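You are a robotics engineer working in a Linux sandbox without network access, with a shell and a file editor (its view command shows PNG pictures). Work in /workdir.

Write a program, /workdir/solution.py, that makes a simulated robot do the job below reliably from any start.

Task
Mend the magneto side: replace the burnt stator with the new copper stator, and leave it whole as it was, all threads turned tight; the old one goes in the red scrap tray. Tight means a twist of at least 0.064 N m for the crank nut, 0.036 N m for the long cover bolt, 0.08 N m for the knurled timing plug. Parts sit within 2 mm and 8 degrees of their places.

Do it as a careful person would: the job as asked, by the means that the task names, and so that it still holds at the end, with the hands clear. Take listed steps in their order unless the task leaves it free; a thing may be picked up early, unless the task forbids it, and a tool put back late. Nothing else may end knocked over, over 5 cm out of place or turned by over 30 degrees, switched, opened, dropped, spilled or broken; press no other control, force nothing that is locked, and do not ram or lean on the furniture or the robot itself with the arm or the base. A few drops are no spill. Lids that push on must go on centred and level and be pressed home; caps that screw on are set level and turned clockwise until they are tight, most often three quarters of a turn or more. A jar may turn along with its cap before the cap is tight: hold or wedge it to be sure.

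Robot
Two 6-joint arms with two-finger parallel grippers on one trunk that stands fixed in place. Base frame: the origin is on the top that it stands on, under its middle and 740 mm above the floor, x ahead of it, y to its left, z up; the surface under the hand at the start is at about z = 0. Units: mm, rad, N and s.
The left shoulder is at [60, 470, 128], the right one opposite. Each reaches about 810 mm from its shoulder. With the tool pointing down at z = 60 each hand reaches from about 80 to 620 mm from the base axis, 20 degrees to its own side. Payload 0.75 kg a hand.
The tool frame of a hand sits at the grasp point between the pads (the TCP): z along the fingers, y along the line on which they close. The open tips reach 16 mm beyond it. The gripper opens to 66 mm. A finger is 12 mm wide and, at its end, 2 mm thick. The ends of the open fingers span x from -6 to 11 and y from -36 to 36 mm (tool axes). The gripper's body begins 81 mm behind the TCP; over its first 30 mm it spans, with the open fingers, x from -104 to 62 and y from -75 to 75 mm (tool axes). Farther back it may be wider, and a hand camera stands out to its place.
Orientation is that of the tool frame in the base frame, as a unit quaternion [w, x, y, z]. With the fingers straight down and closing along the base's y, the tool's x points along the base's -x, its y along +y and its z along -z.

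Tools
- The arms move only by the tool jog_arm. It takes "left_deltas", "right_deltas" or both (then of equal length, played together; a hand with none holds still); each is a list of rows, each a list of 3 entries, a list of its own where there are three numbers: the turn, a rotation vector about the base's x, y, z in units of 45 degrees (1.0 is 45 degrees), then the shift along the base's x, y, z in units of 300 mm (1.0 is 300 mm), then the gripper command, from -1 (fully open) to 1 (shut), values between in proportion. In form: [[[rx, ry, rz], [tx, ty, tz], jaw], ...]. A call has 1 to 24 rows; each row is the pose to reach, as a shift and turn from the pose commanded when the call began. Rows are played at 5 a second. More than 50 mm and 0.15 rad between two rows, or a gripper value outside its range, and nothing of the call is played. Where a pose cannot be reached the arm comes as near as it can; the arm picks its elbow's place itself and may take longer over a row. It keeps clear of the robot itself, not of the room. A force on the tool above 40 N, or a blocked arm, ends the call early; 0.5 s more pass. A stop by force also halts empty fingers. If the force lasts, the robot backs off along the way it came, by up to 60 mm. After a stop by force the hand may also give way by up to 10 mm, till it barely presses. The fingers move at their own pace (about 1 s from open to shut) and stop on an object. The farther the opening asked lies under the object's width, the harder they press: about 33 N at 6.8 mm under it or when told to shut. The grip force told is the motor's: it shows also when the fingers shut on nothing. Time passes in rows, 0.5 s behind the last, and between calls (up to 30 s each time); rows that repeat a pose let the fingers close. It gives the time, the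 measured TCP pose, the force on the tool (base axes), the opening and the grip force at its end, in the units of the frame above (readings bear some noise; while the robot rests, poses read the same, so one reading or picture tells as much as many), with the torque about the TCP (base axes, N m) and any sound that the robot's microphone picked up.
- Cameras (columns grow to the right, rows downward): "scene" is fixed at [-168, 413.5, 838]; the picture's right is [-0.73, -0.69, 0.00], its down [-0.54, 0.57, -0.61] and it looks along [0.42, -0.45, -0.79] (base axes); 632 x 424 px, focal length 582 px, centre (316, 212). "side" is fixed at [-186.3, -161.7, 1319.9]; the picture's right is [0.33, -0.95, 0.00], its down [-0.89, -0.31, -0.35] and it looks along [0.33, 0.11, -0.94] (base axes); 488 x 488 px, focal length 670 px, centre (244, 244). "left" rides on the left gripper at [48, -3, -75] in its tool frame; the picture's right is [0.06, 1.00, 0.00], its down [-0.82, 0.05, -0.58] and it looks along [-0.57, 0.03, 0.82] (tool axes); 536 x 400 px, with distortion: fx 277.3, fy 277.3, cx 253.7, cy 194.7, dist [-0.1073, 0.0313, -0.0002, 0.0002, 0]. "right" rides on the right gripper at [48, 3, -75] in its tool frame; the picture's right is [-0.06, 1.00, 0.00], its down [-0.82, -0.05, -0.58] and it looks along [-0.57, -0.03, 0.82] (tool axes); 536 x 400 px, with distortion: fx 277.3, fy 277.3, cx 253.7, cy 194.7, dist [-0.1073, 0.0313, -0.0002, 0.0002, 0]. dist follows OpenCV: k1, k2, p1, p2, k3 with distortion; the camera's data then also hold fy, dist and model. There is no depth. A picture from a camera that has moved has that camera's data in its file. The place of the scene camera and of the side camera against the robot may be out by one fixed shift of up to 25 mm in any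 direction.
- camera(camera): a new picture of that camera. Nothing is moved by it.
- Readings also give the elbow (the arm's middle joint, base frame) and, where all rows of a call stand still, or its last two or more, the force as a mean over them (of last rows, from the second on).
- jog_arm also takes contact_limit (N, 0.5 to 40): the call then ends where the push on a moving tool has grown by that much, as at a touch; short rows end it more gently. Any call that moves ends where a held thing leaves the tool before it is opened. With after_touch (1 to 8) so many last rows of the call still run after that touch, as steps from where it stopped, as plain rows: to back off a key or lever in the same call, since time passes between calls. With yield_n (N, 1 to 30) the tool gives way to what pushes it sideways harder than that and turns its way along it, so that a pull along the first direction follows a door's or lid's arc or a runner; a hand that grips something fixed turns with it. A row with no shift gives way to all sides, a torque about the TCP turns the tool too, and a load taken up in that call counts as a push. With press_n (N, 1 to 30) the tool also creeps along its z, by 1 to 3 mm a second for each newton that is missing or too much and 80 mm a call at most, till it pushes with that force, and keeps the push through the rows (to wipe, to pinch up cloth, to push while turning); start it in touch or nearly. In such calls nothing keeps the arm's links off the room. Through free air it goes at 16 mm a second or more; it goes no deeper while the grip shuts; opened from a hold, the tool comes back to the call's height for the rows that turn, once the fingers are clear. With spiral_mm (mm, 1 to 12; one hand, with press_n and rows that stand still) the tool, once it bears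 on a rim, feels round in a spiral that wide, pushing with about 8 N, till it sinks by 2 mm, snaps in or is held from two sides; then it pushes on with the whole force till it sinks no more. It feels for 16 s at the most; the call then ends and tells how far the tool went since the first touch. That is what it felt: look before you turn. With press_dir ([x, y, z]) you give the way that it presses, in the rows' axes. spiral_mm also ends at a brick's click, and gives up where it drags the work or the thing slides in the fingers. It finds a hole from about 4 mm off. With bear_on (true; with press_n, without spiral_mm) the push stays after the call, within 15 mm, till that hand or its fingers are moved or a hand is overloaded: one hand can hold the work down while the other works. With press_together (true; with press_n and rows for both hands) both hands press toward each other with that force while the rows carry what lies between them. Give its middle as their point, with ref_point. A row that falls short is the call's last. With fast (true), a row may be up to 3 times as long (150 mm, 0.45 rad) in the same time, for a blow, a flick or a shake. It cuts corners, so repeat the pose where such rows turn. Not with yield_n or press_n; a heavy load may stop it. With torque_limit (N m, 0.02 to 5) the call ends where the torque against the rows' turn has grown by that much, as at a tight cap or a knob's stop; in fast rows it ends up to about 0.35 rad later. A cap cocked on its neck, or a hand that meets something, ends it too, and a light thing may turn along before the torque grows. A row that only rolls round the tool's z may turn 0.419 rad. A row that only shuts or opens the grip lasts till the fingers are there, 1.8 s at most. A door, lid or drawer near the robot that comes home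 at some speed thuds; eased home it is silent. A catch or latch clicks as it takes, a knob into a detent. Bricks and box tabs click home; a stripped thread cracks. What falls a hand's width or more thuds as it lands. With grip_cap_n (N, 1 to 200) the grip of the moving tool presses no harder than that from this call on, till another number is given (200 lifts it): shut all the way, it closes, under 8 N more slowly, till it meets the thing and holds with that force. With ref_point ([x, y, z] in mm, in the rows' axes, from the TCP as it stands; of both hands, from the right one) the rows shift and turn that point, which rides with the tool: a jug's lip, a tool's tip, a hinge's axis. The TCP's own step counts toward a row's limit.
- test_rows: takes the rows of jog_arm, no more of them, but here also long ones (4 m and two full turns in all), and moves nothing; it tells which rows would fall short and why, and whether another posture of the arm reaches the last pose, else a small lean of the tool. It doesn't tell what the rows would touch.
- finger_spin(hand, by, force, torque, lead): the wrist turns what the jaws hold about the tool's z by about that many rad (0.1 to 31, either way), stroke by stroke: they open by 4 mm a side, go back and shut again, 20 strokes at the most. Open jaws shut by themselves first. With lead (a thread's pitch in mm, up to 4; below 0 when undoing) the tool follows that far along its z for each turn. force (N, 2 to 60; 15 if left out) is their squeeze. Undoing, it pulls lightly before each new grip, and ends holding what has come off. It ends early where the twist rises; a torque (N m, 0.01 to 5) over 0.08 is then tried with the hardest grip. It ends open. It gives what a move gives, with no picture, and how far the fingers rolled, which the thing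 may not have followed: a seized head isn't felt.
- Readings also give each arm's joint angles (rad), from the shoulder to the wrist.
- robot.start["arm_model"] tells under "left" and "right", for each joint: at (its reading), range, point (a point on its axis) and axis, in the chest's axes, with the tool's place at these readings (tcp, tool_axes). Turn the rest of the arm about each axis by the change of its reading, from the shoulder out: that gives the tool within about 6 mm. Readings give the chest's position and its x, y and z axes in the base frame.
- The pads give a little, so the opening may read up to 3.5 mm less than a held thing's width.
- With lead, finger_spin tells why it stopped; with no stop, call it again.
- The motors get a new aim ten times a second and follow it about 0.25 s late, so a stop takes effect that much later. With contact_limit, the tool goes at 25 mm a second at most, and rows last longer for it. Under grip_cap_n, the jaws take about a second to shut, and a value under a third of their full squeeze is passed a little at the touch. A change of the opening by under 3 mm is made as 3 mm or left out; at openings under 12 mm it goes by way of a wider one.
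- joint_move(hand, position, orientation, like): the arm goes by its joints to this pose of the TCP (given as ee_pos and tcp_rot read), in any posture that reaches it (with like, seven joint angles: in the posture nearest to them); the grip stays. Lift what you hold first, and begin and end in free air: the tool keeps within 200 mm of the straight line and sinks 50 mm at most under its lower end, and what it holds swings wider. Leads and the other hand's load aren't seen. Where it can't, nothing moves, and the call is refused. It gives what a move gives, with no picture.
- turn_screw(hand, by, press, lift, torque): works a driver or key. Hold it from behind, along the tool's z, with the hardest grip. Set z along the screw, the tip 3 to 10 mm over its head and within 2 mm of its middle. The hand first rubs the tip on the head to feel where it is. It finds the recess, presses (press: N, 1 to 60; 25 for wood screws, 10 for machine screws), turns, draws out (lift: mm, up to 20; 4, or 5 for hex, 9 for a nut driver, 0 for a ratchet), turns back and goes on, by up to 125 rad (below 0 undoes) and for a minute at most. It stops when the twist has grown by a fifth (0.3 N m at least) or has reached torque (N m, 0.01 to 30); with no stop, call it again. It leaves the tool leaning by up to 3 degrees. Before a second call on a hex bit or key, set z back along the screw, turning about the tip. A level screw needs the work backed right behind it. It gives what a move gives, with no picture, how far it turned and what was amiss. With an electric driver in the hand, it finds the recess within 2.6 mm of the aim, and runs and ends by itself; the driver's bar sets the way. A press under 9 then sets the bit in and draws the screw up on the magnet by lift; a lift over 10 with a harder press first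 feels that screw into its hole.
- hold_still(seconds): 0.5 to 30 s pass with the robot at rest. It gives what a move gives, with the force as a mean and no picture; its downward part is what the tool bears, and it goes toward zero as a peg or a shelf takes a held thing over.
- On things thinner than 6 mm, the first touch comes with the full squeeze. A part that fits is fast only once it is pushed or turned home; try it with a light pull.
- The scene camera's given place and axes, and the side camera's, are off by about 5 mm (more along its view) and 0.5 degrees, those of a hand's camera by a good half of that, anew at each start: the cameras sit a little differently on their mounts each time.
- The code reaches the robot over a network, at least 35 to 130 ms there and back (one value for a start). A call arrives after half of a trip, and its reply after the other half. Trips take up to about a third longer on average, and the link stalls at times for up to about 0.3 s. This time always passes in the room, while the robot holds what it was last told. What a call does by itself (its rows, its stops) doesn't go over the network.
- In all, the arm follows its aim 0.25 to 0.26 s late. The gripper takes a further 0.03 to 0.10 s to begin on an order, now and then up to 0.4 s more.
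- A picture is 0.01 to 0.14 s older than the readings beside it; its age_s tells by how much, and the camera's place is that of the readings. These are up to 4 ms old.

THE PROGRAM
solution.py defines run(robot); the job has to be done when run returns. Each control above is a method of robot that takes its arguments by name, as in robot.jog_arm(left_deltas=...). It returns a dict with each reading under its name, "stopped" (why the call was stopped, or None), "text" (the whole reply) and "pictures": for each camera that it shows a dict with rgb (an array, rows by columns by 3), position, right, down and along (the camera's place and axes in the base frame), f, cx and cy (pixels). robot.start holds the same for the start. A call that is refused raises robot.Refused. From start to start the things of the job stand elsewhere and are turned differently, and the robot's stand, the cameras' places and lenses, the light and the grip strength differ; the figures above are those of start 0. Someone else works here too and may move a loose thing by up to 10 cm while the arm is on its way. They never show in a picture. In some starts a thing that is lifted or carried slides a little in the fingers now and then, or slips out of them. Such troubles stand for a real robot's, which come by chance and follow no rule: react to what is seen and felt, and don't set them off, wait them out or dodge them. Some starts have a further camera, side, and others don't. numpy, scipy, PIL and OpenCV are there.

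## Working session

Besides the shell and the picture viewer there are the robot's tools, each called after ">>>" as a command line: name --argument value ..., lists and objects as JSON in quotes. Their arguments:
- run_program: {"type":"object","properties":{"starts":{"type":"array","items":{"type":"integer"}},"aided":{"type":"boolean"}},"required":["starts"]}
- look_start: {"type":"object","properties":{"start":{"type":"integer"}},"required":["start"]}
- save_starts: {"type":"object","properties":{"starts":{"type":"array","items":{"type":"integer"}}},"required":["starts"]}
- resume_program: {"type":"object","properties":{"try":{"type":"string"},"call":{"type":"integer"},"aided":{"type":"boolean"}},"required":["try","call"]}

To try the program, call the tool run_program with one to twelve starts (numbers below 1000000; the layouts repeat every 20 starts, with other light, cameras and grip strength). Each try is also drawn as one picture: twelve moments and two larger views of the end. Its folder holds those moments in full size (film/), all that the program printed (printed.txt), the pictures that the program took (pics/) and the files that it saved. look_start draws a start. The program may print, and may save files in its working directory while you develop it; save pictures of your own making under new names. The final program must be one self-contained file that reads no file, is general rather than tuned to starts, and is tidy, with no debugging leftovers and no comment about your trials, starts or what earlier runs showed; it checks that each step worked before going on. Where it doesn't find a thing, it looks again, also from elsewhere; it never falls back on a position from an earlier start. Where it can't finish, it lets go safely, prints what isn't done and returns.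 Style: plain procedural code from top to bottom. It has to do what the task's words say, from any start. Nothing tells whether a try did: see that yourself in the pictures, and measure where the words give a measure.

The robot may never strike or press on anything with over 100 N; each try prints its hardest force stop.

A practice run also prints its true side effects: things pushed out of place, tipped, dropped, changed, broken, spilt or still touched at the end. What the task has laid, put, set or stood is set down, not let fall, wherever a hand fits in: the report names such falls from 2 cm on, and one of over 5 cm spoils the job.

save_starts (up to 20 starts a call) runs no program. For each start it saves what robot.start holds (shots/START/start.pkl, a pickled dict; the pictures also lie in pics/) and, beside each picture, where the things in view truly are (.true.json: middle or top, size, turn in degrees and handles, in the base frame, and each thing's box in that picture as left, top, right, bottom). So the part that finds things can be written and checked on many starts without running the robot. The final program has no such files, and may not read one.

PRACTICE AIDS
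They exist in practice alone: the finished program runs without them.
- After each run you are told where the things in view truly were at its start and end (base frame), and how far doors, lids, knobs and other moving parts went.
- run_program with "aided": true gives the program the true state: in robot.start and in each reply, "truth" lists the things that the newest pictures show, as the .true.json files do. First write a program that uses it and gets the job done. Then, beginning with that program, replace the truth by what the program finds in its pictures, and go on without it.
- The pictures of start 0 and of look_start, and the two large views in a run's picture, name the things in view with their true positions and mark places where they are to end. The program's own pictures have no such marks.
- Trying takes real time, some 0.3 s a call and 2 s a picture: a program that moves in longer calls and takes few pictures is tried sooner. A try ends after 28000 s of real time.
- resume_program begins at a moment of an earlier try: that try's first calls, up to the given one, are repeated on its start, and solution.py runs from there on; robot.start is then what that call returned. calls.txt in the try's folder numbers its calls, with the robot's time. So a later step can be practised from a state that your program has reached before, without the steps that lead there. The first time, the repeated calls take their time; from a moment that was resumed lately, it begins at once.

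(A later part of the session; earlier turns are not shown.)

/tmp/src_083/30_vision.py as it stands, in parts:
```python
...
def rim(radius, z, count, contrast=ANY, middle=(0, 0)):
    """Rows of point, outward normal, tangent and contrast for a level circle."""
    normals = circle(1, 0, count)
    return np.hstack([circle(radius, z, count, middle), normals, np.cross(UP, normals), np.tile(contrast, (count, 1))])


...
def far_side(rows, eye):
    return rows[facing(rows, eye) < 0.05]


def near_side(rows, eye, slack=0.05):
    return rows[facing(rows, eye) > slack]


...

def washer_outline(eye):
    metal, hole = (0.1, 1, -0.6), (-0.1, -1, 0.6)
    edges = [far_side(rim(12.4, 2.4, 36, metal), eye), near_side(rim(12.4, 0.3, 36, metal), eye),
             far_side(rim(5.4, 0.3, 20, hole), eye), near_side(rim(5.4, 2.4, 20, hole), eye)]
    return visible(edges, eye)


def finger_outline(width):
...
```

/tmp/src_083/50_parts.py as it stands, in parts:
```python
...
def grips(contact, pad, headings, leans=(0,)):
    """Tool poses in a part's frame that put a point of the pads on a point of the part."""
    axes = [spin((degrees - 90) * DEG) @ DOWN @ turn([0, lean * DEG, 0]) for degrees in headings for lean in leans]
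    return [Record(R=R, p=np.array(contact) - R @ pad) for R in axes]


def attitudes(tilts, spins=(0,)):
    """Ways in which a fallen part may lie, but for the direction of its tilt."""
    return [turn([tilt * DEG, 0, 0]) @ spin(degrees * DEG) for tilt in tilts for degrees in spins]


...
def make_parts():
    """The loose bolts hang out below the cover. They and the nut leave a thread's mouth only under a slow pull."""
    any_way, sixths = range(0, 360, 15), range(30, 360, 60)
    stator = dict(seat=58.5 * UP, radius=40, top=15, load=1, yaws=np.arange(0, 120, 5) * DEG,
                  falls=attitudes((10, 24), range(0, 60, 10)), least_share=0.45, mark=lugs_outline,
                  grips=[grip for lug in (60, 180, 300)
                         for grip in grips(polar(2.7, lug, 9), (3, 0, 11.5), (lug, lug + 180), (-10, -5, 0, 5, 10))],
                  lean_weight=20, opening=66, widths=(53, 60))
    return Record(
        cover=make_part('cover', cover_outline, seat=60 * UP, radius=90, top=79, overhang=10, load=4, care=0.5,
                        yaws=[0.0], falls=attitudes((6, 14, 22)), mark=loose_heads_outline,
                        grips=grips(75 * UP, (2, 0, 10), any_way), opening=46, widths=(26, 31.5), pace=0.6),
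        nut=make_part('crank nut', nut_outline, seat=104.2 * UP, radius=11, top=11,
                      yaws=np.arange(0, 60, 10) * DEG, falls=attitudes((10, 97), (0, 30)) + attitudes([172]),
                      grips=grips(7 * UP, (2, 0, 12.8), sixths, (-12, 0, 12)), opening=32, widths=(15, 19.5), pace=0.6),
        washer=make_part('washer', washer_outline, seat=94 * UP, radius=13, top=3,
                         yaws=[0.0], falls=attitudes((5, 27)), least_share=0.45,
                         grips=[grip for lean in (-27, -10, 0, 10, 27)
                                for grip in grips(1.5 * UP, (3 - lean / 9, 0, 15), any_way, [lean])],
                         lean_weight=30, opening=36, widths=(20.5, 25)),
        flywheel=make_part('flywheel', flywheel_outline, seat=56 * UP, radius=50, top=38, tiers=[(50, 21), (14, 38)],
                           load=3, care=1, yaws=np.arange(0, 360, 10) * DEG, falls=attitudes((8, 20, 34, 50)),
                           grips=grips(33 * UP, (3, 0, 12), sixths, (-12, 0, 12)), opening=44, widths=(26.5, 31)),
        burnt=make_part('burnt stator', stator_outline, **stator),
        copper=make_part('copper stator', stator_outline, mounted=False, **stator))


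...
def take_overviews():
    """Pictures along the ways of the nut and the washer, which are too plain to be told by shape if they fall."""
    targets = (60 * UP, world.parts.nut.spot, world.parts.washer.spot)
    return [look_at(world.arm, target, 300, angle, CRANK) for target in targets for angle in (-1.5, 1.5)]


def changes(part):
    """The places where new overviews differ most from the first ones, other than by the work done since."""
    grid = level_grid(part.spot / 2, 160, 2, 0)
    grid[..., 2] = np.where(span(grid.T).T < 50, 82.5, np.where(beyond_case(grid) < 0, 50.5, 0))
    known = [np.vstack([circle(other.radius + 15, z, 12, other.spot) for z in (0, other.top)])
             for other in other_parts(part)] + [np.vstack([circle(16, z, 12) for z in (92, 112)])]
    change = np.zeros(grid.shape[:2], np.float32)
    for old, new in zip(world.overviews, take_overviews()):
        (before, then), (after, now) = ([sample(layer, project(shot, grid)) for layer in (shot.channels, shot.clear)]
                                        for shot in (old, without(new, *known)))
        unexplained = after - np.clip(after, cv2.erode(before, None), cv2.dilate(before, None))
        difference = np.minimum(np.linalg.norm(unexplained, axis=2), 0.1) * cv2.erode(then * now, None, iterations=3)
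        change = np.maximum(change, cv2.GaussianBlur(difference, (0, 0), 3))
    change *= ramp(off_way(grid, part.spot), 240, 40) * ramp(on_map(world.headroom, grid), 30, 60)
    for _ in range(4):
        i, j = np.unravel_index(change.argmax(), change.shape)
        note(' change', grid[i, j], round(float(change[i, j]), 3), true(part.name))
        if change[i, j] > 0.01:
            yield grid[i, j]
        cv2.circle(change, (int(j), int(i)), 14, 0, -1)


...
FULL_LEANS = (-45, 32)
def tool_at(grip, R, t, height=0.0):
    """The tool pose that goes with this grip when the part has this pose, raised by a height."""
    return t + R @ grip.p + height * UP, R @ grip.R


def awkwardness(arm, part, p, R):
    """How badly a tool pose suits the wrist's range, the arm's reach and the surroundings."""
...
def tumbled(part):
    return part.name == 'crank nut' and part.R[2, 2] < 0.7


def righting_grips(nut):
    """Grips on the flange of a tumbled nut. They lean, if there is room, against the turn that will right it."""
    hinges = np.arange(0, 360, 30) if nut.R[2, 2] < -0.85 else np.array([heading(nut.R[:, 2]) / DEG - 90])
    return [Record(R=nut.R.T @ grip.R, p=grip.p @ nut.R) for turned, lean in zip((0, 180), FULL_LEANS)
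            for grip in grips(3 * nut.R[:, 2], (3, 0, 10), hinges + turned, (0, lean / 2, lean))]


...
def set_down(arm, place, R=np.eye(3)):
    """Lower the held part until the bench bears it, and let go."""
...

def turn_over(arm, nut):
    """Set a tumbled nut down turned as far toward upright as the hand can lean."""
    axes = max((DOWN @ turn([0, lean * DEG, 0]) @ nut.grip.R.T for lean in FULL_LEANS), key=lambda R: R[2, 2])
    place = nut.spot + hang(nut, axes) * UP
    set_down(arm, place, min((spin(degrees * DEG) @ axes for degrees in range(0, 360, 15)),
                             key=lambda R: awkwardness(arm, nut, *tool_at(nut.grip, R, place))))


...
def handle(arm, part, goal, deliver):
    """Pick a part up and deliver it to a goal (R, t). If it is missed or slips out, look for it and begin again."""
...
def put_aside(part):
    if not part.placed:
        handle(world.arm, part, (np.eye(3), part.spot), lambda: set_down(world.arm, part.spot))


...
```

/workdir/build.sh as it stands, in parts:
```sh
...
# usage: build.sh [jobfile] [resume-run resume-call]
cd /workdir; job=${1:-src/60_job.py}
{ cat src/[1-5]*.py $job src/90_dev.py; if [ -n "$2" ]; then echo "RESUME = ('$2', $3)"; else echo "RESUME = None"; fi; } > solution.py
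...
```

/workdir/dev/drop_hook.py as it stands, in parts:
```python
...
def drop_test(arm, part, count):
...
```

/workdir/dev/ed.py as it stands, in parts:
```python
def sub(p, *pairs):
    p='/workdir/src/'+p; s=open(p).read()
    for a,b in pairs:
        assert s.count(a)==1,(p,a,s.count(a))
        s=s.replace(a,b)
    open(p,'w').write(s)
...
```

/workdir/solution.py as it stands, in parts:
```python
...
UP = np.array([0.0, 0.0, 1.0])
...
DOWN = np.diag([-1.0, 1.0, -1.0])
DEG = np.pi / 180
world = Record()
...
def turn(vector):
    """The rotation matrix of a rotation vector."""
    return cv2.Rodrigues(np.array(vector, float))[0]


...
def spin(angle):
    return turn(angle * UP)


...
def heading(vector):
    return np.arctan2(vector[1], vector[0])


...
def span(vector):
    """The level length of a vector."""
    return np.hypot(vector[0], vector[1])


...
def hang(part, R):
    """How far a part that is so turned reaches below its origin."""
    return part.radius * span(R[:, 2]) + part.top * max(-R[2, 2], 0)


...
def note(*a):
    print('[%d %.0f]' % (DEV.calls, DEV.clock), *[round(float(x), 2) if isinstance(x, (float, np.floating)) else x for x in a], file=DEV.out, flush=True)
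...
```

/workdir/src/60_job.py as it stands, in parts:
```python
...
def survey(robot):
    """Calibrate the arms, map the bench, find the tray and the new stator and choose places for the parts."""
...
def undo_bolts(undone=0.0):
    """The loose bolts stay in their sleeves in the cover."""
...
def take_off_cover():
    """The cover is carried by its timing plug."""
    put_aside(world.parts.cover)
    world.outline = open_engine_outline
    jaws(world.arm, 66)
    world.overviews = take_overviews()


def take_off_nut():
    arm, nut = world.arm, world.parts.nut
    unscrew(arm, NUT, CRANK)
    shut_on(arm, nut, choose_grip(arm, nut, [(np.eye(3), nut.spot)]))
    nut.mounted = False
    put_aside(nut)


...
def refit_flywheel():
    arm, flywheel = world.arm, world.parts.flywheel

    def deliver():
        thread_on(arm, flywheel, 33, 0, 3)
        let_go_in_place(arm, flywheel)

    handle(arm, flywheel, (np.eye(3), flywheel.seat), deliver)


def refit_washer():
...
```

View /tmp/w/a.png

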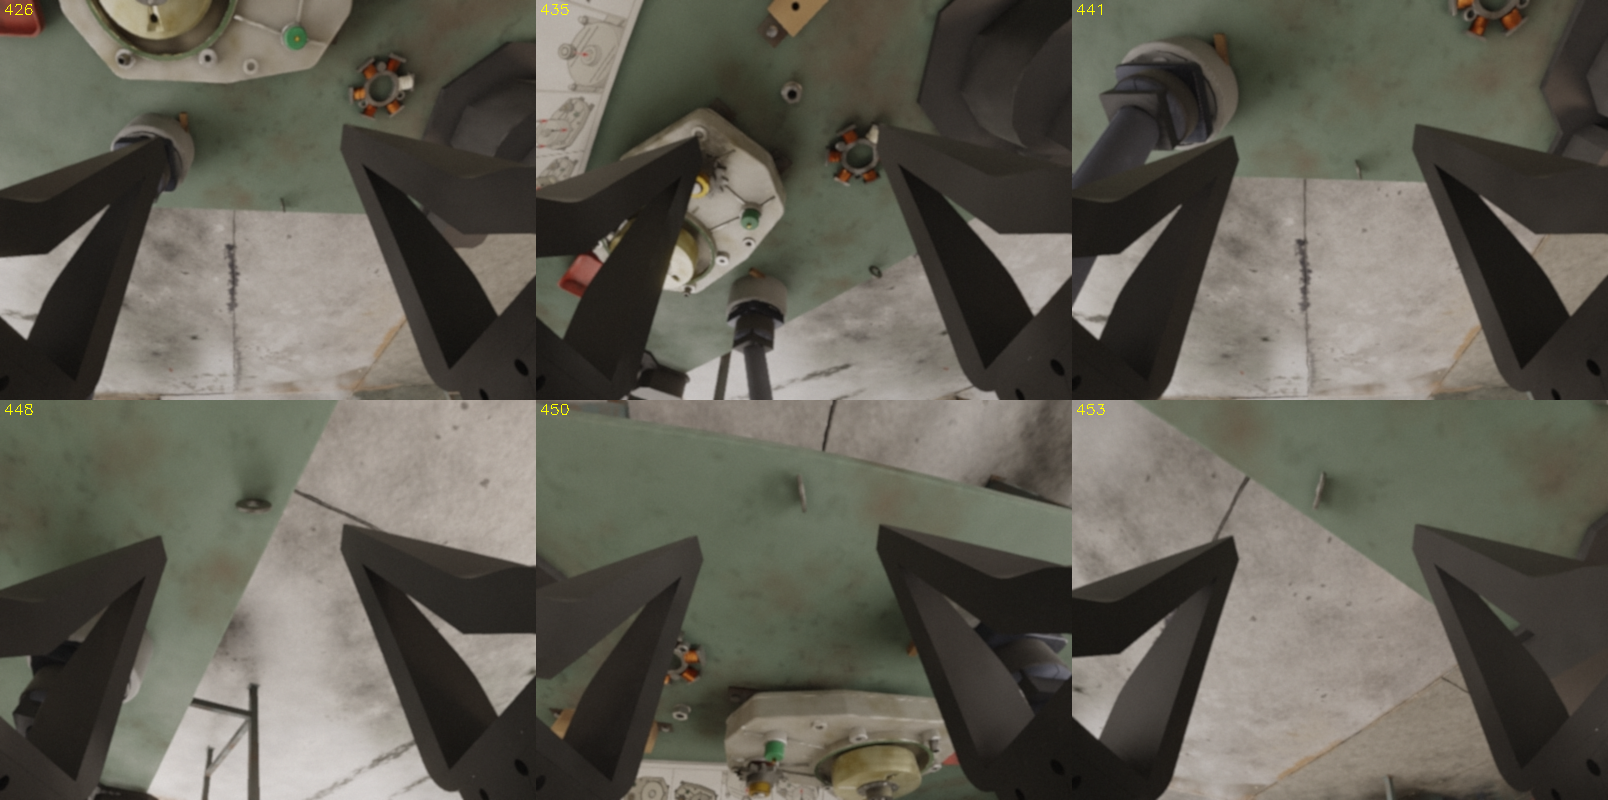

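```bash
cd /workdir && ls runs | grep "^08[0-4]" | tr '\n' ' '; for d in runs/08[0-4]_*; do if grep -q "Stopped" $d/printed.txt; then echo $d; cat $d/printed.txt | cut -c1-200; echo; fi; done; grep -n "" runs/085_start2057/calls.txt | sed -n '395,425p' | cut -c1-160
```

```text
080_start2039 080_start539 080_start544 080_start545 080_start549 080_start553 080_start554 080_start559 081_start559 082_start559 083_start2040 083_start2041 083_start2042 083_start2043 083_start2044 083_start2045 083_start2046 083_start2047 083_start2048 083_start2049 084_start2045 084_start560 084_start561 084_start562 084_start563 084_start565 084_start567 084_start568 084_start571 084_start573 runs/080_start553
Trying again, because the cover does not sit in its place.
Trying again, because the cover left the fingers.
Trying again, because the cover left the fingers.
Trying again, because the cover left the fingers.
Trying again, because the cover left the fingers.
Trying again, because the cover left the fingers.
Trying again, because the cover left the fingers.
Trying again, because the cover left the fingers.
Trying again, because the cover left the fingers.
Trying again, because the cover left the fingers.
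Trying again, because the cover left the fingers.
Stopped because the cover could not be moved. Not done: refit the cover; tighten the cover bolts; tighten the timing plug

runs/080_start559
Stopped because the fingers do not find the crank nut. Not done: refit and tighten the crank nut; refit the cover; tighten the cover bolts; tighten the timing plug

395:395 736.6 s camera
396:396 740.8 s jog_arm
397:397 742.2 s jog_arm
398:398 742.4 s camera
399:399 746.7 s jog_arm
400:400 746.9 s camera
401:401 751.7 s jog_arm
402:402 755.1 s jog_arm
403:403 755.3 s camera
404:404 757.0 s jog_arm
405:405 761.8 s jog_arm
406:406 766.5 s jog_arm
407:407 767.9 s jog_arm
408:408 769.4 s jog_arm
409:409 770.8 s jog_arm
410:410 771.0 s camera
411:411 774.3 s jog_arm
412:412 774.4 s camera
413:413 779.1 s jog_arm
414:414 782.6 s jog_arm
415:415 782.7 s camera
416:416 784.5 s jog_arm
417:417 789.2 s jog_arm
418:418 790.1 s jog_arm
419:419 791.3 s jog_arm
420:420 791.4 s camera
421:421 795.8 s jog_arm
422:422 795.9 s camera
423:423 800.7 s jog_arm
424:424 803.9 s jog_arm
425:425 804.1 s camera
```

```bash
cd /workdir && tail -25 runs/080_start559/log.txt | cut -c1-170; echo; grep -n "SWITCH" -A45 runs/082_start559/log.txt | cut -c1-170; tail -8 runs/082_start559/solution.py | cut -c1-300; sed -n '360,395p' runs/085_start2057/calls.txt | tr '\n' ';'
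```

```text
[676 1054] STOP stopped in row 3 (left hand): the force on the tool passed its limit at 47 N (the readings are from after the 
[681 1060] sight left 13 226 0.99 [-0.28 -0.16 -0.11] [ 0.05 -0.01 -0.03]
[689 1071] MISS crank nut 9.2 [  0.73   2.4  121.94] [  0.23   1.99 122.4 ]
[690 1072] STOP stopped in row 3 (left hand): the force on the tool passed its limit at 50 N (the readings are from after the 
[695 1078] sight left 14 221 0.98 [0.21 0.11 0.11] [ 0.04 -0.04  0.04]
[701 1087] MISS crank nut 9.2 [  0.76   1.83 121.1 ] [  0.23   1.99 121.4 ]
[702 1088] STOP stopped in row 3 (left hand): the force on the tool passed its limit at 46 N (the readings are from after the 
[707 1094] sight left 15 219 0.96 [ 0.03  0.23 -0.08] [-0.    0.01  0.02]
[713 1102] MISS crank nut 9.2 [  0.81   2.48 120.29] [  0.23   1.99 120.4 ]
[714 1103] STOP stopped in row 3 (left hand): the force on the tool passed its limit at 50 N (the readings are from after the 
[719 1109] sight left 16 224 0.99 [ 0.13 -0.05 -0.13] [ 0.01 -0.07  0.06]
[719 1109] STUCK the fingers do not find the crank nut Traceback (most recent call last):
  File "solution.py", line 1952, in run
    step()
    ~~~~^^
  File "solution.py", line 1892, in refit_nut
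    tighten(arm, NUT, CRANK)
    ~~~~~~~^^^^^^^^^^^^^^^^^
  File "solution.py", line 1680, in tighten
    take_head(arm, kind, low + max(left, 0) * UP, loose_end if kind.length else 0, kind.squeeze)
    ~~~~~~~~~^^^^^^^^^^^^^^^^^^^^^^^^^^^^^^^^^^^^^^^^^^^^^^^^^^^^^^^^^^^^^^^^^^^^^^^^^^^^^^^^^^^
  File "solution.py", line 1629, in take_head
    raise Stuck(f'the fingers do not find the {kind.name}')
<run_path>.Stuck: the fingers do not find the crank nut


111:[681 1060] SWITCH
112-[689 1095] MISS crank nut 9.2 [  0.4    1.75 124.7 ] [  0.23   1.99 124.  ]
113-[695 1102] sight left 13 225 0.99 [-0.22 -0.06  0.04] [0.02 0.03 0.05]
114-[705 1116] MISS crank nut 9.2 [  0.79   2.38 122.49] [  0.23   1.99 123.  ]
115-[711 1123] sight left 14 223 0.98 [-0.06  0.21 -0.04] [ 0.05 -0.04 -0.01]
116-[723 1140] MISS crank nut 9.2 [  0.65   1.33 122.41] [  0.23   1.99 122.  ]
117-[729 1148] sight left 15 221 0.98 [ 0.28 -0.02 -0.03] [-0.05 -0.08  0.06]
118-[734 1154] MISS crank nut 9.2 [  0.64   2.09 119.36] [  0.23   1.99 121.  ]
119-[740 1162] sight left 16 224 0.98 [-0.09  0.2  -0.06] [ 0.01  0.   -0.  ]
120-[740 1162] LOST the fingers do not find the crank nut
121-[745 1167] sight left 17 236 0.99 [ 0.03 -0.06 -0.1 ] [ 0.06 -0.11 -0.  ]
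122-[764 1192] shut crank nut 9.2 [  1.71  -1.63 125.33] T[-15, -104, 59] y-79 t102
123-[773 1203] shut crank nut 9.2 [  1.2   -1.09 123.62] T[-15, -104, 59] y-79 t102
124-[777 1208] sight left 18 232 1.0 [-0.11 -0.04 -0.07] [ 0.04 -0.08  0.04]
125-[801 1240] shut crank nut 9.4 [  0.77  -0.37 121.39] T[-15, -104, 59] y-79 t102
126-[812 1254] shut crank nut 9.2 [  1.2   -0.93 121.87] T[-15, -104, 59] y-79 t102
127-[816 1258] sight left 19 234 0.99 [-0.21  0.04 -0.18] [0.07 0.02 0.07]
128-[824 1269] shut crank nut 9.4 [  1.74  -1.72 119.75] T[-15, -104, 59] y-79 t102
129-[830 1276]  guess crank nut [246.34  76.98  -0.01] 28.1 t 0 0.57 0.57 36 False
130-[830 1276]  guess crank nut [ 239.76 -204.54    0.36] 45.8 t 0 0.39 0.39 33 False
131-[832 1281]  guess crank nut [236.9   -6.     0.27] 25.9 t 0 0.59 0.59 38 False
132-[832 1281]  guess crank nut [ 224.89 -230.41    0.26] 7.8 t 0 0.32 0.32 27 False
133-[852 1327]  change [-32.5  17.5  82.5] 0.09 T[-15, -104, 59] y-79 t102
134-[854 1331]  guess crank nut [-44.87  24.43  95.87] -111.6 t 102 0.54 0.54 35 False
135-[854 1331]  guess crank nut [-47.19  16.29  95.36] -99.0 t 96 0.53 0.53 26 False
136-[856 1336]  guess crank nut [-33.67  33.6   95.19] -146.2 t 94 0.61 0.61 30 True
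137-[856 1336]  guess crank nut [-38.73  32.54  95.68] -148.4 t 85 0.5 0.5 22 False
138-[856 1336] found crank nut [-33.67  33.6   95.19] -146.2 t 94 T[-15, -104, 59] y-79 t102
139-[856 1336]  grip [ 0.42 -0.57 -0.71] 36 0.1
140-[859 1342]  again [-2.91  0.09  1.22] -150.3 t 93 0.24 0.24
141-[864 1348]  guess crank nut [ 226.21 -192.41    0.32] 54.8 t 0 0.51 0.51 43 False
142-[864 1348]  guess crank nut [  52.93 -218.16   -0.43] -0.8 t 0 0.58 0.17 14 False
143-[866 1353]  guess crank nut [-63.89 209.1    0.87] 50.2 t 0 0.48 0.48 31 False
144-[866 1353]  guess crank nut [213.29  78.68  -0.71] 7.3 t 0 0.44 0.44 28 False
145-[886 1399]  change [ 1.5 35.5 82.5] 0.09 T[-15, -104, 59] y-79 t102
146-[888 1403]  guess crank nut [14.4  49.   93.93] 143.5 t 103 0.68 0.68 41 True
147-[888 1403]  guess crank nut [10.65 21.45 94.45] -34.4 t 92 0.6 0.6 36 False
148-[888 1403] found crank nut [14.4  49.   93.93] 143.5 t 103 T[-15, -104, 59] y-79 t102
149-[888 1403]  grip [-0.34 -0.62 -0.71] -29 0.2
150-[891 1409]  again [-0.76 -1.01  0.38] 146.3 t 98 0.4 0.4
151-[896 1416]  guess crank nut [245.64  71.2   -0.77] 19.2 t 0 0.59 0.59 38 False
152-[896 1416]  guess crank nut [ 265.94 -185.94   -0.47] 7.9 t 0 0.57 0.57 45 False
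153-[898 1421]  guess crank nut [245.04  80.46  -0.5 ] 25.9 t 0 0.62 0.62 40 False
154-[898 1421]  guess crank nut [269.34 110.37   0.7 ] 19.0 t 0 0.44 0.44 28 False
155-[918 1466]  change [ 5.5 37.5 82.5] 0.08 T[-15, -104, 59] y-79 t102
156-[920 1470]  guess crank nut [13.65 50.25 95.38] 141.5 t 106 0.57 0.57 37 False
            mine = getattr(world.parts, name)
            for key, value in vars(part).items():
                if key not in ('R', 't', 'mounted', 'placed', 'fallen', 'grip', 'failed'): setattr(mine, key, value)
        note('SWITCH')
        exec('\narm, nut = world.arm, world.parts.nut\ntry: tighten(arm, NUT, CRANK)\nexcept Lost as e: note("LOST", e)\nrelease(arm, 66); nut.mounted = span(nut.t) < 80; rise(arm, 20)\nrefit_nut()\n', globals())
        note('DONE')
    except SystemExit: pass
    except Exception as e: note('CRASH', repr(e), [(f.name, f.lineno) for f in traceback.extract_tb(e.__traceback__)]); print('CRASH', repr(e))
360 664.5 s jog_arm;361 666.0 s jog_arm;362 667.0 s jog_arm;363 668.5 s jog_arm;364 669.7 s jog_arm;365 672.0 s jog_arm;366 672.9 s joint_move;367 673.7 s joint_move;368 675.8 s jog_arm;369 677.2 s jog_arm;370 678.1 s jog_arm;371 679.3 s jog_arm;372 681.8 s jog_arm;373 681.9 s camera;374 686.6 s jog_arm;375 686.8 s camera;376 691.7 s jog_arm;377 695.4 s jog_arm;378 695.5 s camera;379 697.6 s jog_arm;380 697.7 s camera;381 702.5 s jog_arm;382 704.9 s jog_arm;383 705.0 s camera;384 709.8 s jog_arm;385 712.4 s jog_arm;386 712.6 s camera;387 717.3 s jog_arm;388 720.0 s jog_arm;389 720.1 s camera;390 724.9 s jog_arm;391 728.9 s jog_arm;392 729.0 s camera;393 733.8 s jog_arm;394 736.4 s jog_arm;395 736.6 s camera;
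```

```bash
cd /workdir && ls -lt dev | head -30; cat dev/exp.sh; cat dev/ed.py; grep -n "==" runs/084_start573/log.txt | cut -c1-100; df -h /workdir | tail -1
```

```text
total 240
-rw-r--r-- 1 agent agent  2591 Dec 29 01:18 exp_h.py
-rwxr-xr-x 1 agent agent   101 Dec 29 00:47 exp.sh
-rw-r--r-- 1 agent agent  2086 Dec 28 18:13 exp_drop.py
-rw-r--r-- 1 agent agent  4013 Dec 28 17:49 exp_cover.py
-rw-r--r-- 1 agent agent  1373 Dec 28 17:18 switch.py
-rw-r--r-- 1 agent agent  1172 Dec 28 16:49 fin.py
-rw-r--r-- 1 agent agent  3167 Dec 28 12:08 sh.py
-rw-r--r-- 1 agent agent 12091 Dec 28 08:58 job_cov.py
-rw-r--r-- 1 agent agent 11663 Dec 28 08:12 job_drop.py
-rw-r--r-- 1 agent agent  2618 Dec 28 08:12 drop_hook.py
-rw-r--r-- 1 agent agent 11115 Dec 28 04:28 job_cover.py
-rw-r--r-- 1 agent agent  1259 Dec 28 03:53 trace.py
-rw-r--r-- 1 agent agent   329 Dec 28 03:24 ed.py
-rw-r--r-- 1 agent agent   810 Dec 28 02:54 rd.py
-rw-r--r-- 1 agent agent  3353 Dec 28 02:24 models.py
-rw-r--r-- 1 agent agent   738 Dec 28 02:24 job_cal.py
-rw-r--r-- 1 agent agent   597 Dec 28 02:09 a16.py
-rw-r--r-- 1 agent agent  1524 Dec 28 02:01 off.py
-rw-r--r-- 1 agent agent 14891 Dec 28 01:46 lib1.py
-rw-r--r-- 1 agent agent   965 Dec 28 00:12 plot.py
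-rw-r--r-- 1 agent agent  2607 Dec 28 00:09 fitfinger.py
-rw-r--r-- 1 agent agent  1393 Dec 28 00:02 cal0.pkl
-rw-r--r-- 1 agent agent  1815 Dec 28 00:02 cal0.py
-rw-r--r-- 1 agent agent 36585 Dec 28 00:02 reg2.pkl
-rw-r--r-- 1 agent agent  4896 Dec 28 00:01 fitcase2.py
-rw-r--r-- 1 agent agent 36585 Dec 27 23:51 reg1.pkl
-rw-r--r-- 1 agent agent  5526 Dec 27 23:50 fitcase.py
-rw-r--r-- 1 agent agent  3937 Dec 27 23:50 vis0.py
-rw-r--r-- 1 agent agent  6038 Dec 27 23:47 base0.py
#!/bin/bash
# exp.sh RUN CALL FILE 'settings'
cd /workdir; python dev/switch.py $1 $2 "$4
$(cat $3)"
def sub(p, *pairs):
    p='/workdir/src/'+p; s=open(p).read()
    for a,b in pairs:
        assert s.count(a)==1,(p,a,s.count(a))
        s=s.replace(a,b)
    open(p,'w').write(s)
def between(p,a,b,new):
    p='/workdir/src/'+p; s=open(p).read(); i=s.index(a); j=s.index(b,i) if b else len(s); open(p,'w').write(s[:i]+new+s[j:])
1:[0 0] == survey the bench
20:[66 83] == undo the cover bolts
27:[258 439] == take off the cover
32:[304 528] == take off the crank nut
38:[368 648] == take off the washer
44:[402 695] == take off the flywheel
49:[426 730] == put the burnt stator in the scrap tray
58:[458 776] == fit the copper stator
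75:[512 857] == refit the flywheel
87:[552 909] == refit the washer
98:[607 981] == refit and tighten the crank nut
121:[714 1158] == refit the cover
133:[757 1216] == tighten the cover bolts
145:[1055 1728] == tighten the timing plug
/dev/vda        252G   24G   58G  29% /
```

```bash
cd /workdir && cat src/40_calib.py | sed -n 1,152p
```

```text
# ---------------------------------------------------------------- finding the engine and calibrating the arms

FREE_SIGHT = np.array([-np.sin(15 * DEG), 0, np.cos(15 * DEG)])
# Views of the engine: the point looked at, the distance, the roll and the outward lean in degrees.
CALIBRATION_VIEWS = [((0, -40, 60), 330, 0, 10), ((0, -20, 60), 300, -0.6, 30), ((5, -30, 60), 280, -1.3, 0),
                     ((5, -30, 60), 280, 1.3, 0), ((10, -50, 60), 230, 0.6, 0), ((0, -10, 60), 240, 2.6, 0),
                     ((0, -10, 60), 240, -2.6, 0)]


def overlook(arm, degrees, radius=240, angle=0.0):
    """Swing to a high place on the arm's own side, at this bearing from straight ahead toward the middle."""
    p = shoulder(arm) + polar(radius, -arm.side * degrees, 320) @ world.axes
    swing(arm, readings_for(arm, p, upright(arm, p, angle)))


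def leaning(arm, p, R):
    """These tool axes, leant outward as far as it takes to keep the elbow well bent at p."""
    across = np.cross(UP, p - shoulder(arm)) / reach(arm, p)
    for degrees in range(0, 60, 2):
        leant = turn(-across * degrees * DEG) @ R
        if stretch(arm, p, leant) < 570:
            break
    return leant


def view_pose(arm, target, distance, angle, lean=0):
    """A tool pose whose camera sees the target in the part of its picture that is free of the fingers."""
    across = np.cross(UP, target - shoulder(arm)) / reach(arm, target)
    for degrees in range(lean, 60, 2):
        R = turn(-across * degrees * DEG) @ upright(arm, target, angle)
        p = target - R @ (distance * FREE_SIGHT + arm.lens_t)
        if np.allclose(leaning(arm, p, R), R):
            break
    return p, R


def engine_in(shot, near, radius, yaws):
    """The closed engine in a picture whose own place and lean are known only roughly."""
    edges = [(rows, material, 12 * weight) for rows, material, weight in edge_patches(closed_engine_outline)]
    fits = []
    for about_x, about_y in product((0, -4, 4), (0, -4, 4)):
        R = turn([about_x * DEG, about_y * DEG, 0])
        righted = Record(**{**vars(shot), 'R': R.T @ shot.R, 't': shot.t @ R})
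        for guess in search(righted, ENGINE_PATCHES + edges, near, radius, 3, yaws * DEG, 2):
            scale = shot.focal[0] / np.linalg.norm(shot.t - guess.t)
            spread, ranges = [15, 15, 15] + [0.01 if scale < 0.85 else 0.06] * 2 + [0.06], (8, 6, 4, 3, 2, 2)
            fits.append(fit(shot, closed_engine_outline, R @ guess.R, R @ guess.t, spread, ranges))
            if fits[-1].share > 0.85:
                return fits[-1]
    return max(fits, key=lambda found: found.count)


def find_engine(start):
    """Set the frame of all places on the engine, from the first picture that shows it."""
    def pictures():
        yield from (fixed_shot(picture, name) for name, picture in start['pictures'].items() if 'dist' not in picture)
        for arm in world.arms:
            overlook(arm, 0)
        yield fixed_shot(call('camera', camera='scene')['pictures']['scene'], 'scene')
        for arm in world.arms:
            for degrees in (40, 70):
                overlook(arm, degrees, 400)
                yield shoot(arm, True)
            overlook(arm, 0)

    for shot in pictures():
        found = engine_in(shot, np.array([250.0, 0, 0]), 250, np.arange(0, 360, 3))
        if found.share > 0.75 and found.count > 100:
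            world.origin, world.axes = found.t * FLAT, spin(heading(found.R[:, 0]))
            return
    raise Stuck('the engine was not found')


def sight_engine(arm):
    """Take a picture, fit the engine in it and let that improve the arm's calibration. None if it does not fit."""
    shot = shoot(arm, len(arm.views) < 6)
    guess, spread, least_share = Record(R=np.eye(3), t=np.zeros(3)), [5] * 3 + [0.03] * 3, 0.55
    if len(arm.views) < 4:
        guess, least_share = engine_in(shot, np.zeros(3), 90, np.arange(-12, 13, 2)), 0.72
    found = fit(shot, world.outline, guess.R, guess.t, spread, (5, 3, 2, 2))
    note('sight', arm.name, len(arm.views), found.count, round(found.share, 2), found.t, turn_vector(found.R) / DEG)
    if found.count < 45 or found.share < least_share:
        return None
    doubt = np.linalg.inv(found.information + np.diag(1 / np.array(spread) ** 2)) * 2
    whitener = np.linalg.inv(np.linalg.cholesky(doubt + np.diag([0.25 ** 2] * 3 + [0.0012 ** 2] * 3)))
    arm.views.append((arm.q, shot.R.T @ found.R, (found.t - shot.t) @ shot.R, whitener))
    recalibrate(arm)
    return shot


def recalibrate(arm):
    """Find the calibration with which all views, and above all the newest, put the engine at the origin."""
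    def misses(calibration):
        rows = []
        for q, R_seen, t_seen, whitener in arm.views:
            R, t = lens_pose(arm, q, calibration)
            rows.append(whitener @ np.r_[R @ t_seen + t, turn_vector(R @ R_seen)])
        return np.array(rows)

    for round_ in range(4):
        miss = misses(arm.calibration)
        J = np.array([(misses(arm.calibration + 1e-4 * step) - miss).ravel() / 1e-4 for step in np.diag(arm.spread)]).T
        weight = np.repeat(1 / (1 + (miss ** 2).sum(1) / 25 * (round_ > 0)), 6)
        weight[-6:] *= max(1, len(miss) / 3)
        strayed = (arm.calibration - arm.expected) / arm.spread
        step = np.linalg.solve(J.T @ (J * weight[:, None]) + np.eye(18), J.T @ (weight * miss.ravel()) + strayed)
        arm.calibration = arm.calibration - step * arm.spread


def measure_fingers(arm, shots):
    """Views of the engine do not tell how far the fingertips lie before the camera; their own edges do."""
    shifts = []
    for shot in shots:
        shot = Record(**{**vars(shot), 'clear': np.ones_like(shot.clear)})
        shot.R, shot.t = turn(arm.calibration[LENS_TURN]) @ arm.lens_R, arm.lens_t + arm.calibration[LENS_SHIFT]
        fits = [fit(shot, finger_outline(shot.width), np.eye(3), z * UP, [0.5, 0.5, 4] + [1e-4] * 3, (5, 3, 2))
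                for z in (-5, 0, 5)]
        best = max(fits, key=lambda found: found.count)
        if best.share > 0.6:
            shifts.append(best.t)
    note('fingers', arm.name, len(shifts), np.median(shifts, 0), np.std(shifts, 0))
    if not shifts:
        raise Stuck(f'the {arm.name} camera does not show its fingers')
    arm.expected[8], arm.spread[8] = arm.calibration[8] - np.median(shifts, 0)[2], 0.05
    recalibrate(arm)


def calibrate(arm):
    """Look at the engine from several sides until the arm's errors are known. Gives the pictures."""
    shots = []
    for attempt in range(2):
        for target, distance, angle, lean in CALIBRATION_VIEWS:
            p, R = view_pose(arm, np.array(target) + attempt * 20 * UP, distance, angle, lean)
            if clears_pole(p, R):
                swing(arm, readings_for(arm, p, R))
                shots.append(sight_engine(arm))
        shots = [shot for shot in shots if shot]
        if len(shots) >= 6:
            measure_fingers(arm, shots)
            return shots
    raise Stuck(f'the {arm.name} camera does not get a clear view of the engine')


def begin(robot):
    world.robot, world.outline, world.snapped = robot, closed_engine_outline, False
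    world.origin, world.axes, world.gains, world.tints = np.zeros(3), np.eye(3), {}, {}
    world.arms = [make_arm(robot.start, name) for name in ('left', 'right')]
    take_readings(robot.start)
    for arm in world.arms:
        swing(arm, arm.q)
```

```bash
cd /workdir && cat dev/exp_drop.py; cat dev/exp_h.py; sed -n 72,100p runs/084_start573/log.txt | cut -c1-150
```

```text
arm, part = world.arm, world.parts.cover
def state():
    r = call('camera', camera='scene'); T = r['truth']
    if sum('bolt' in t['name'] for t in T) < 3: T = T + call('camera', camera=arm.name)['truth']
    out, tilt = {}, None
    for t in T:
        if 'domed' in t['name']: tilt = (int(t['tilt']), int(t['yaw'] + 90))
        if 'bolt' in t['name'] or 'plug' in t['name']:
            c = np.array(t['centre']) - DEV.crank
            ref = min(BOLTS, key=lambda b: span(c - b)) if 'bolt' in t['name'] else CRANK
            out[int(heading(ref) / DEG % 360)] = c - ref
    b = np.array([out[k] for k in sorted(out)])
    return Record(b=b, text=' '.join('%d,%d,%d' % tuple(np.rint(x)) for x in b) + ' t%s y%s' % (tilt or '??'), gone=any(span(x) > 15 for x in b))
def regrip(low=()):
    for attempt in range(3):
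        release(arm, 66); rise(arm, 30); part.mounted = True
        try:
            world.outline = closed_engine_outline
            for bolt in BOLTS if attempt else low:
                a = nearest_arm(bolt); unscrew(a, BOLT, bolt, BOLT.length - 1); rise(a, -7); leave_head(a, BOLT)
            grip_mounted(arm, part, (np.eye(3), part.seat)); lift_off(arm); return
        except (Lost, Stuck) as e: note('regrip failed', e)
    raise Stuck('regrip')
for k, (offset, w) in enumerate(PLAN):
    offset = np.array([*offset, 0.]); w = np.array(w) * DEG
    if k: regrip([b for b, at in zip(BOLTS, s1.b[1:]) if at[2] < 93.5])
    ch = check_hold(arm, False)
    at = lambda h: tool_at(part.grip, turn(w), part.seat + offset, h)
    go(arm, *at(23), within=1.2, height_within=3.0)
    go(arm, *at(13), within=0.5, height_within=1.5)
    s0 = state(); jaws(arm, 46); release(arm, 46); s1 = state()
    note('EXP', offset[:2], w / DEG, 'ch %.1f' % ch, s0.text, '>', s1.text)
    if s1.gone or s1.b[0][2] > 131 or s1.b[1:, 2].max() > 94.5:
        rise(arm, 45); jaws(arm, 66); note('EXP seated?', is_seated(arm, part)); break
if globals().get('GO_ON'):
    part.mounted = False; refit_cover(); note('EXP', state().text); tighten_bolts(); tighten_plug(); stand_clear()
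arm, part = world.arm, world.parts.cover
def state():
    r = call('camera', camera='scene'); T = r['truth']
    if sum('bolt' in t['name'] for t in T) < 3: T = T + call('camera', camera=arm.name)['truth']
    out, tilt, yaws = {}, None, {}
    for t in T:
        if 'domed' in t['name']: tilt = (int(t['tilt']), int(t['yaw'] + 90))
        if 'bolt' in t['name'] or 'plug' in t['name']:
            c = np.array(t['centre']) - DEV.crank
            ref = min(BOLTS, key=lambda b: span(c - b)) if 'bolt' in t['name'] else CRANK
            out[int(heading(ref) / DEG % 360)] = c - ref; yaws[int(heading(ref) / DEG % 360)] = t['yaw']
    b = np.array([out[k] for k in sorted(out)])
    return Record(b=b, yaws=yaws, text=' '.join('%d,%d,%d' % tuple(np.rint(x)) for x in b) + ' t%s y%s' % (tilt or '??'), gone=any(span(x) > 5 for x in b) or b[0, 2] > 132)
def regrip():
    for attempt in range(4):
        try:
            part.mounted = True; world.outline = closed_engine_outline
            grip = part.grip
            if attempt:
                release(arm, 66); rise(arm, 30)
                for bolt in BOLTS if attempt > 1 else ():
                    a = nearest_arm(bolt); unscrew(a, BOLT, bolt, BOLT.length - 1); rise(a, -4.5); leave_head(a, BOLT)
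                grip_mounted(arm, part, (np.eye(3), part.seat))
            else:
                grip = choose_grip(arm, part, [(np.eye(3), part.seat)])
                go(arm, *tool_at(grip, np.eye(3), part.seat, 0), height_within=0.7)
                if not shut_on(arm, part, grip): continue
            if not arm.held: continue
            lift_off(arm); return
        except (Lost, Stuck) as e: note('regrip failed', e)
    raise Stuck('regrip')
swing(arm, arm.q); rng = np.random.default_rng(SEED)
k = 0
while k < COUNT:
    offset = np.r_[rng.normal(0, SIGMA, 2), 0]; w = np.r_[0, 0, rng.normal(0, SIGMA * 0.5)] * DEG; h = HEIGHTS[k % len(HEIGHTS)]
    try:
        check_hold(arm, False)
        at = lambda h: tool_at(part.grip, turn(w), part.seat + offset, h)
        go(arm, *at(h + 8), within=1.2, height_within=3.0)
        go(arm, *at(h), within=0.6, height_within=1.0)
        p, R = pose(arm); A = R @ part.grip.R.T
        s0 = state()
        arm.held = None; jaws(arm, 46); release(arm, 46); arm.load = 0
        s1 = state()
        note('EXP', h, np.round(p - A @ part.grip.p - part.seat, 1), s0.text, '>', s1.text, [int(wrap(s1.yaws[b] - s0.yaws[b], 360)) for b in s1.yaws if b and b in s0.yaws])
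        k += 1
        if s1.gone: note('GONE'); raise SystemExit
    except Lost: note('lost')
    regrip()
[507 852] heard: snap
[507 852]  press 15 [ 4.23 -1.34 79.52] [0.2, -0.5, 23.5] T[0, 0, 66] y0 t0
[512 857]  lies copper stator [-0.06 -0.34  0.5 ] [-0.85  0.35 -0.01] 0.7 0.7 T[0, 0, 66] y0 t0
[512 857] == refit the flywheel
[518 869]  guess flywheel [-225.15  244.58    0.06] -1.7 t 0 0.89 0.89 154 True
[518 869] found flywheel [-225.15  244.58    0.06] -1.7 t 0 T[-225, 245, 19] y-2 t0
[518 869]  grip [-0. -0. -1.] -32 0.0
[521 873]  again [-0.3  -0.69 -0.12] -1.7 t 0 0.9 0.86
[524 875]  again [-0.44 -0.26  0.45] -2.0 t 0 0.82 0.64
[526 878] shut flywheel 28.6 [-227.73  240.74   45.57] T[-225, 245, 19] y-2 t0
[527 878]  hold flywheel [ 0.38 -0.06  0.24] [ 0.   -0.01 -0.06] 0.63 0.37 T[-225, 245, 19] y-2 t0
[531 884]  hold flywheel [-0.37 -0.09  1.81] [ 0.14 -0.49  3.02] 0.9 0.58 T[0, 1, 137] y-2 t0
[536 891]  over flywheel [ -2.    -3.34 137.31] T[0, 0, 110] y0 t0
[547 904]  rests flywheel -0.3 [ -1.57  -3.98 102.72] T[0, 0, 75] y0 t0
[552 909]  lies flywheel [ 0.08 -0.87 -0.15] [-0.03  0.43 -0.2 ] 0.96 0.91 T[0, 0, 75] y0 t0
[552 909] == refit the washer
[557 915]  guess washer [-129.5   178.51   -1.38] -0.0 t 0 1.0 1.0 56 True
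[557 915] found washer [-129.5   178.51   -1.38] -0.0 t 0 T[-130, 180, 2] y-7 t0
[557 915]  grip [ 0.  0. -1.] 15 0.0
[561 921]  again [-0.1  -0.43  0.58] -0.0 t 0 1.0 1.0
[565 925]  again [ 0.11 -0.66  0.17] -0.0 t 0 0.89 0.89
[572 934] shut washer 22.1 [-129.57  172.9    16.21] T[-131, 179, 2] y-8 t0
[573 934]  hold washer [ 1.45 -0.02  0.07] [0. 0. 0.] 0.84 0.66 T[-131, 179, 2] y-8 t0
[587 955]  over washer [  1.44  -4.47 127.52] T[0, 1, 113] y-7 t0
[593 962]  rests washer 0.0 [  1.52  -5.63 110.57] T[0, -1, 96] y-7 t0
[605 978]  pinch 22.2 [  1.03  -4.55 111.21] T[0, -1, 96] y-7 t0
[607 981] == refit and tighten the crank nut
[612 988]  guess crank nut [-49.43 173.28  -1.41] 0.4 t 0 0.87 0.87 53 True
[612 988] found crank nut [-49.43 173.28  -1.41] 0.4 t 0 T[-50, 174, 6] y120 t0
```

```bash
cd /workdir && cat dev/drop_hook.py; grep -h "LOST" runs/0[5-8]*/log.txt | grep "left the fingers" | grep "washer\|nut" | cut -c1-150 | sort -u | head -40
```

```text
# ==== experiment: let go of the held part on its way, as a stand-in for a slip, and see whether it is picked up again
import zlib
HOOK = Record(at=None, rng=None)
plain_call = call
def call(control, **k):
    arm = [a for a in getattr(world, 'arms', []) if a.held and a.name + '_deltas' in k]
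    if HOOK.at is None or control != 'jog_arm' or not arm: return plain_call(control, **k)
    arm = arm[0]; key = arm.name + '_deltas'; rows = k[key]; p0 = pose(arm)[0]
    beyond = [i for i, r in enumerate(rows) if span(p0 + np.array(r[1]) * 300 @ world.axes) > HOOK.at]
    if not beyond: return plain_call(control, **k)
    HOOK.at = None; i = beyond[0]; wide = float(np.clip(1 - (arm.width + 9) / 33, -1, 1))
    rows = rows[:i + 2]
    for r in rows[i:]: r[2] = wide
    plain_call(control, **{key: rows})
    still = [[0, 0, 0], [0, 0, 0]]
    plain_call('jog_arm', **{key: [still + [wide]] * 3})
    reply = plain_call('jog_arm', **{key: [still + [1.0]]})
    note('DROP', arm.held.name, pose(arm)[0], true(arm.held.name))
    return {**reply, 'stopped': 'dropped'}

def drop_test(arm, part, count):
    try:
        for i in range(count):
            def deliver():
                if tries[0]:
                    tries[0] = 0
                    travel(arm, *tool_at(part.grip, np.eye(3), CRANK, 118 + part.overhang))
                    HOOK.at = HOOK.rng.uniform(5, 110)
                    travel(arm, *tool_at(part.grip, np.eye(3), target, 118 + part.overhang))
                    HOOK.at = None
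                set_down(arm, part.spot * FLAT + (4 * UP if 'burnt' in part.name else 0))
            tries = [1]
            if part.small and not world.parts.flywheel.mounted: refit_flywheel()
            target = part.spot * FLAT
            handle(arm, part, (np.eye(3), part.spot), deliver)
            note('RECOVERED', part.name, true(part.name))
    except (Stuck, world.robot.Refused) as trouble:
        note('FAILED', part.name, trouble, true(part.name)); HOOK.at = None
        release(arm, 66); rise(arm, 30)
        return False
    return True

def run(robot):
    world.parts = parts = make_parts()
    seed = zlib.crc32(repr(robot.start['left_ee_pos']).encode()) + SEED; HOOK.rng = np.random.default_rng(seed)
    try:
        survey(robot); undo_bolts(); take_off_cover(); arm = world.arm
        if seed % 60 == 0 and not drop_test(arm, parts.cover, 2): return
        take_off_nut(); put_aside(parts.washer); drop_test(arm, parts.washer, 3) and drop_test(arm, parts.nut, 2)
        pass
        pass
    except (Stuck, Lost, robot.Refused) as trouble:
        note('STUCK', trouble)
SEED = 3
[361 648] LOST the washer left the fingers [  12.26 -237.44   32.09] T[13, -237, 2] y-11 t0
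[362 633] LOST the washer left the fingers [-162.39   57.88  134.29] T[-140, 17, 2] y89 t180
[375 646] LOST the washer left the fingers [147.28 330.1   32.31] T[153, 335, 2] y-1 t0
```

```bash
cd /workdir && rm -rf /tmp/src_085 && cp -r src /tmp/src_085 && python - <<'E'
exec(open('dev/ed.py').read())
sub('30_vision.py',("""def washer_outline(eye):
    metal, hole = (0.1, 1, -0.6), (-0.1, -1, 0.6)
    edges = [far_side(rim(12.4, 2.4, 36, metal), eye), near_side(rim(12.4, 0.3, 36, metal), eye),
             far_side(rim(5.4, 0.3, 20, hole), eye), near_side(rim(5.4, 2.4, 20, hole), eye)]
""",'''def washer_outline(eye):
    """The washer is known from both sides, since it may roll and stop on its edge."""
    metal, hole = (0.1, 1, -0.6), (-0.1, -1, 0.6)
    front, back = (2.4, 0.3) if eye[2] > 0 else (0.3, 2.4)
    edges = [far_side(rim(12.4, front, 36, metal), eye), near_side(rim(12.4, back, 36, metal), eye),
             far_side(rim(5.4, back, 20, hole), eye), near_side(rim(5.4, front, 20, hole), eye)]
'''))
sub('50_parts.py',("falls=attitudes((5, 27)), least_share=0.45,","falls=attitudes((5, 27, 90)), least_share=0.45,"),
("return part.name == 'crank nut' and part.R[2, 2] < 0.7","return part.small and part.R[2, 2] < 0.7"),
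('''def righting_grips(nut):
    """Grips on the flange of a tumbled nut. They lean, if there is room, against the turn that will right it."""
    hinges = np.arange(0, 360, 30) if nut.R[2, 2] < -0.85 else np.array([heading(nut.R[:, 2]) / DEG - 90])
    return [Record(R=nut.R.T @ grip.R, p=grip.p @ nut.R) for turned, lean in zip((0, 180), FULL_LEANS)
            for grip in grips(3 * nut.R[:, 2], (3, 0, 10), hinges + turned, (0, lean / 2, lean))]
''','''def righting_grips(part):
    """Grips across the rim of a tumbled part. They lean, if there is room, against the turn that will right it."""
    R = part.R
    hinges = np.arange(0, 360, 30) if R[2, 2] < -0.85 else np.array([heading(R[:, 2]) / DEG - 90])
    return [Record(R=R.T @ grip.R, p=grip.p @ R) for turned, lean in zip((0, 180), FULL_LEANS)
            for grip in grips(min(part.top / 2, 3) * R[:, 2], (3, 0, 10), hinges + turned, (0, lean / 2, lean))]
'''),
('''def turn_over(arm, nut):
    """Set a tumbled nut down turned as far toward upright as the hand can lean."""
    axes = max((DOWN @ turn([0, lean * DEG, 0]) @ nut.grip.R.T for lean in FULL_LEANS), key=lambda R: R[2, 2])
    place = nut.spot + hang(nut, axes) * UP
    set_down(arm, place, min((spin(degrees * DEG) @ axes for degrees in range(0, 360, 15)),
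                             key=lambda R: awkwardness(arm, nut, *tool_at(nut.grip, R, place))))
''','''def turn_over(arm, part):
    """Set a tumbled part down turned as far toward upright as the hand can lean."""
    axes = max((DOWN @ turn([0, lean * DEG, 0]) @ part.grip.R.T for lean in FULL_LEANS), key=lambda R: R[2, 2])
    place = part.spot + hang(part, axes) * UP
    set_down(arm, place, min((spin(degrees * DEG) @ axes for degrees in range(0, 360, 15)),
                             key=lambda R: awkwardness(arm, part, *tool_at(part.grip, R, place))))
'''),
("""differ most from the first ones, other than by the work done since.""","""differ most from the kept ones, other than by the work done since."""))
sub('60_job.py',("""    handle(arm, flywheel, (np.eye(3), flywheel.seat), deliver)
""","""    handle(arm, flywheel, (np.eye(3), flywheel.seat), deliver)
    world.overviews = take_overviews()
"""))
s=open('dev/drop_hook.py').read()
s=s.replace("HOOK.rng.uniform(5, 110)","HOOK.rng.uniform(5, span(target) - 15)")
i=s.index("        survey(robot); undo_bolts()"); j=s.index("    except (Stuck, Lost, robot.Refused) as trouble:\n        note('STUCK'")
s=s[:i]+"""        survey(robot); undo_bolts(); take_off_cover(); arm = world.arm
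        take_off_nut(); put_aside(parts.washer); put_aside(parts.flywheel); refit_flywheel()
        todo = [parts.washer, parts.nut]
        for _ in range(4):
            todo = [part for part in todo if drop_test(arm, part, 1)]
"""+s[j:]
s=s.replace("except (Stuck, Lost, robot.Refused) as trouble:\n        note('STUCK', trouble)","except (Stuck, Lost, robot.Refused) as trouble:\n        note('STUCK', trouble)").replace("SEED = 3","SEED = 11")
open('dev/drop_hook2.py','w').write(s)
E
cat src/60_job.py dev/drop_hook2.py > dev/job_drop2.py && ./build.sh dev/job_drop2.py && tail -75 solution.py | head -30
```

```text
                    travel(arm, *tool_at(part.grip, np.eye(3), target, 118 + part.overhang))
                    HOOK.at = None
                set_down(arm, part.spot * FLAT + (4 * UP if 'burnt' in part.name else 0))
            tries = [1]
            if part.small and not world.parts.flywheel.mounted: refit_flywheel()
            target = part.spot * FLAT
            handle(arm, part, (np.eye(3), part.spot), deliver)
            note('RECOVERED', part.name, true(part.name))
    except (Stuck, world.robot.Refused) as trouble:
        note('FAILED', part.name, trouble, true(part.name)); HOOK.at = None
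        release(arm, 66); rise(arm, 30)
        return False
    return True

def run(robot):
    world.parts = parts = make_parts()
    seed = zlib.crc32(repr(robot.start['left_ee_pos']).encode()) + SEED; HOOK.rng = np.random.default_rng(seed)
    try:
        survey(robot); undo_bolts(); take_off_cover(); arm = world.arm
        take_off_nut(); put_aside(parts.washer); put_aside(parts.flywheel); refit_flywheel()
        todo = [parts.washer, parts.nut]
        for _ in range(4):
            todo = [part for part in todo if drop_test(arm, part, 1)]
    except (Stuck, Lost, robot.Refused) as trouble:
        note('STUCK', trouble)
SEED = 11

# ==== development only
import pickle, sys, os, traceback, zlib
np.set_printoptions(precision=2, suppress=True, linewidth=200)
```

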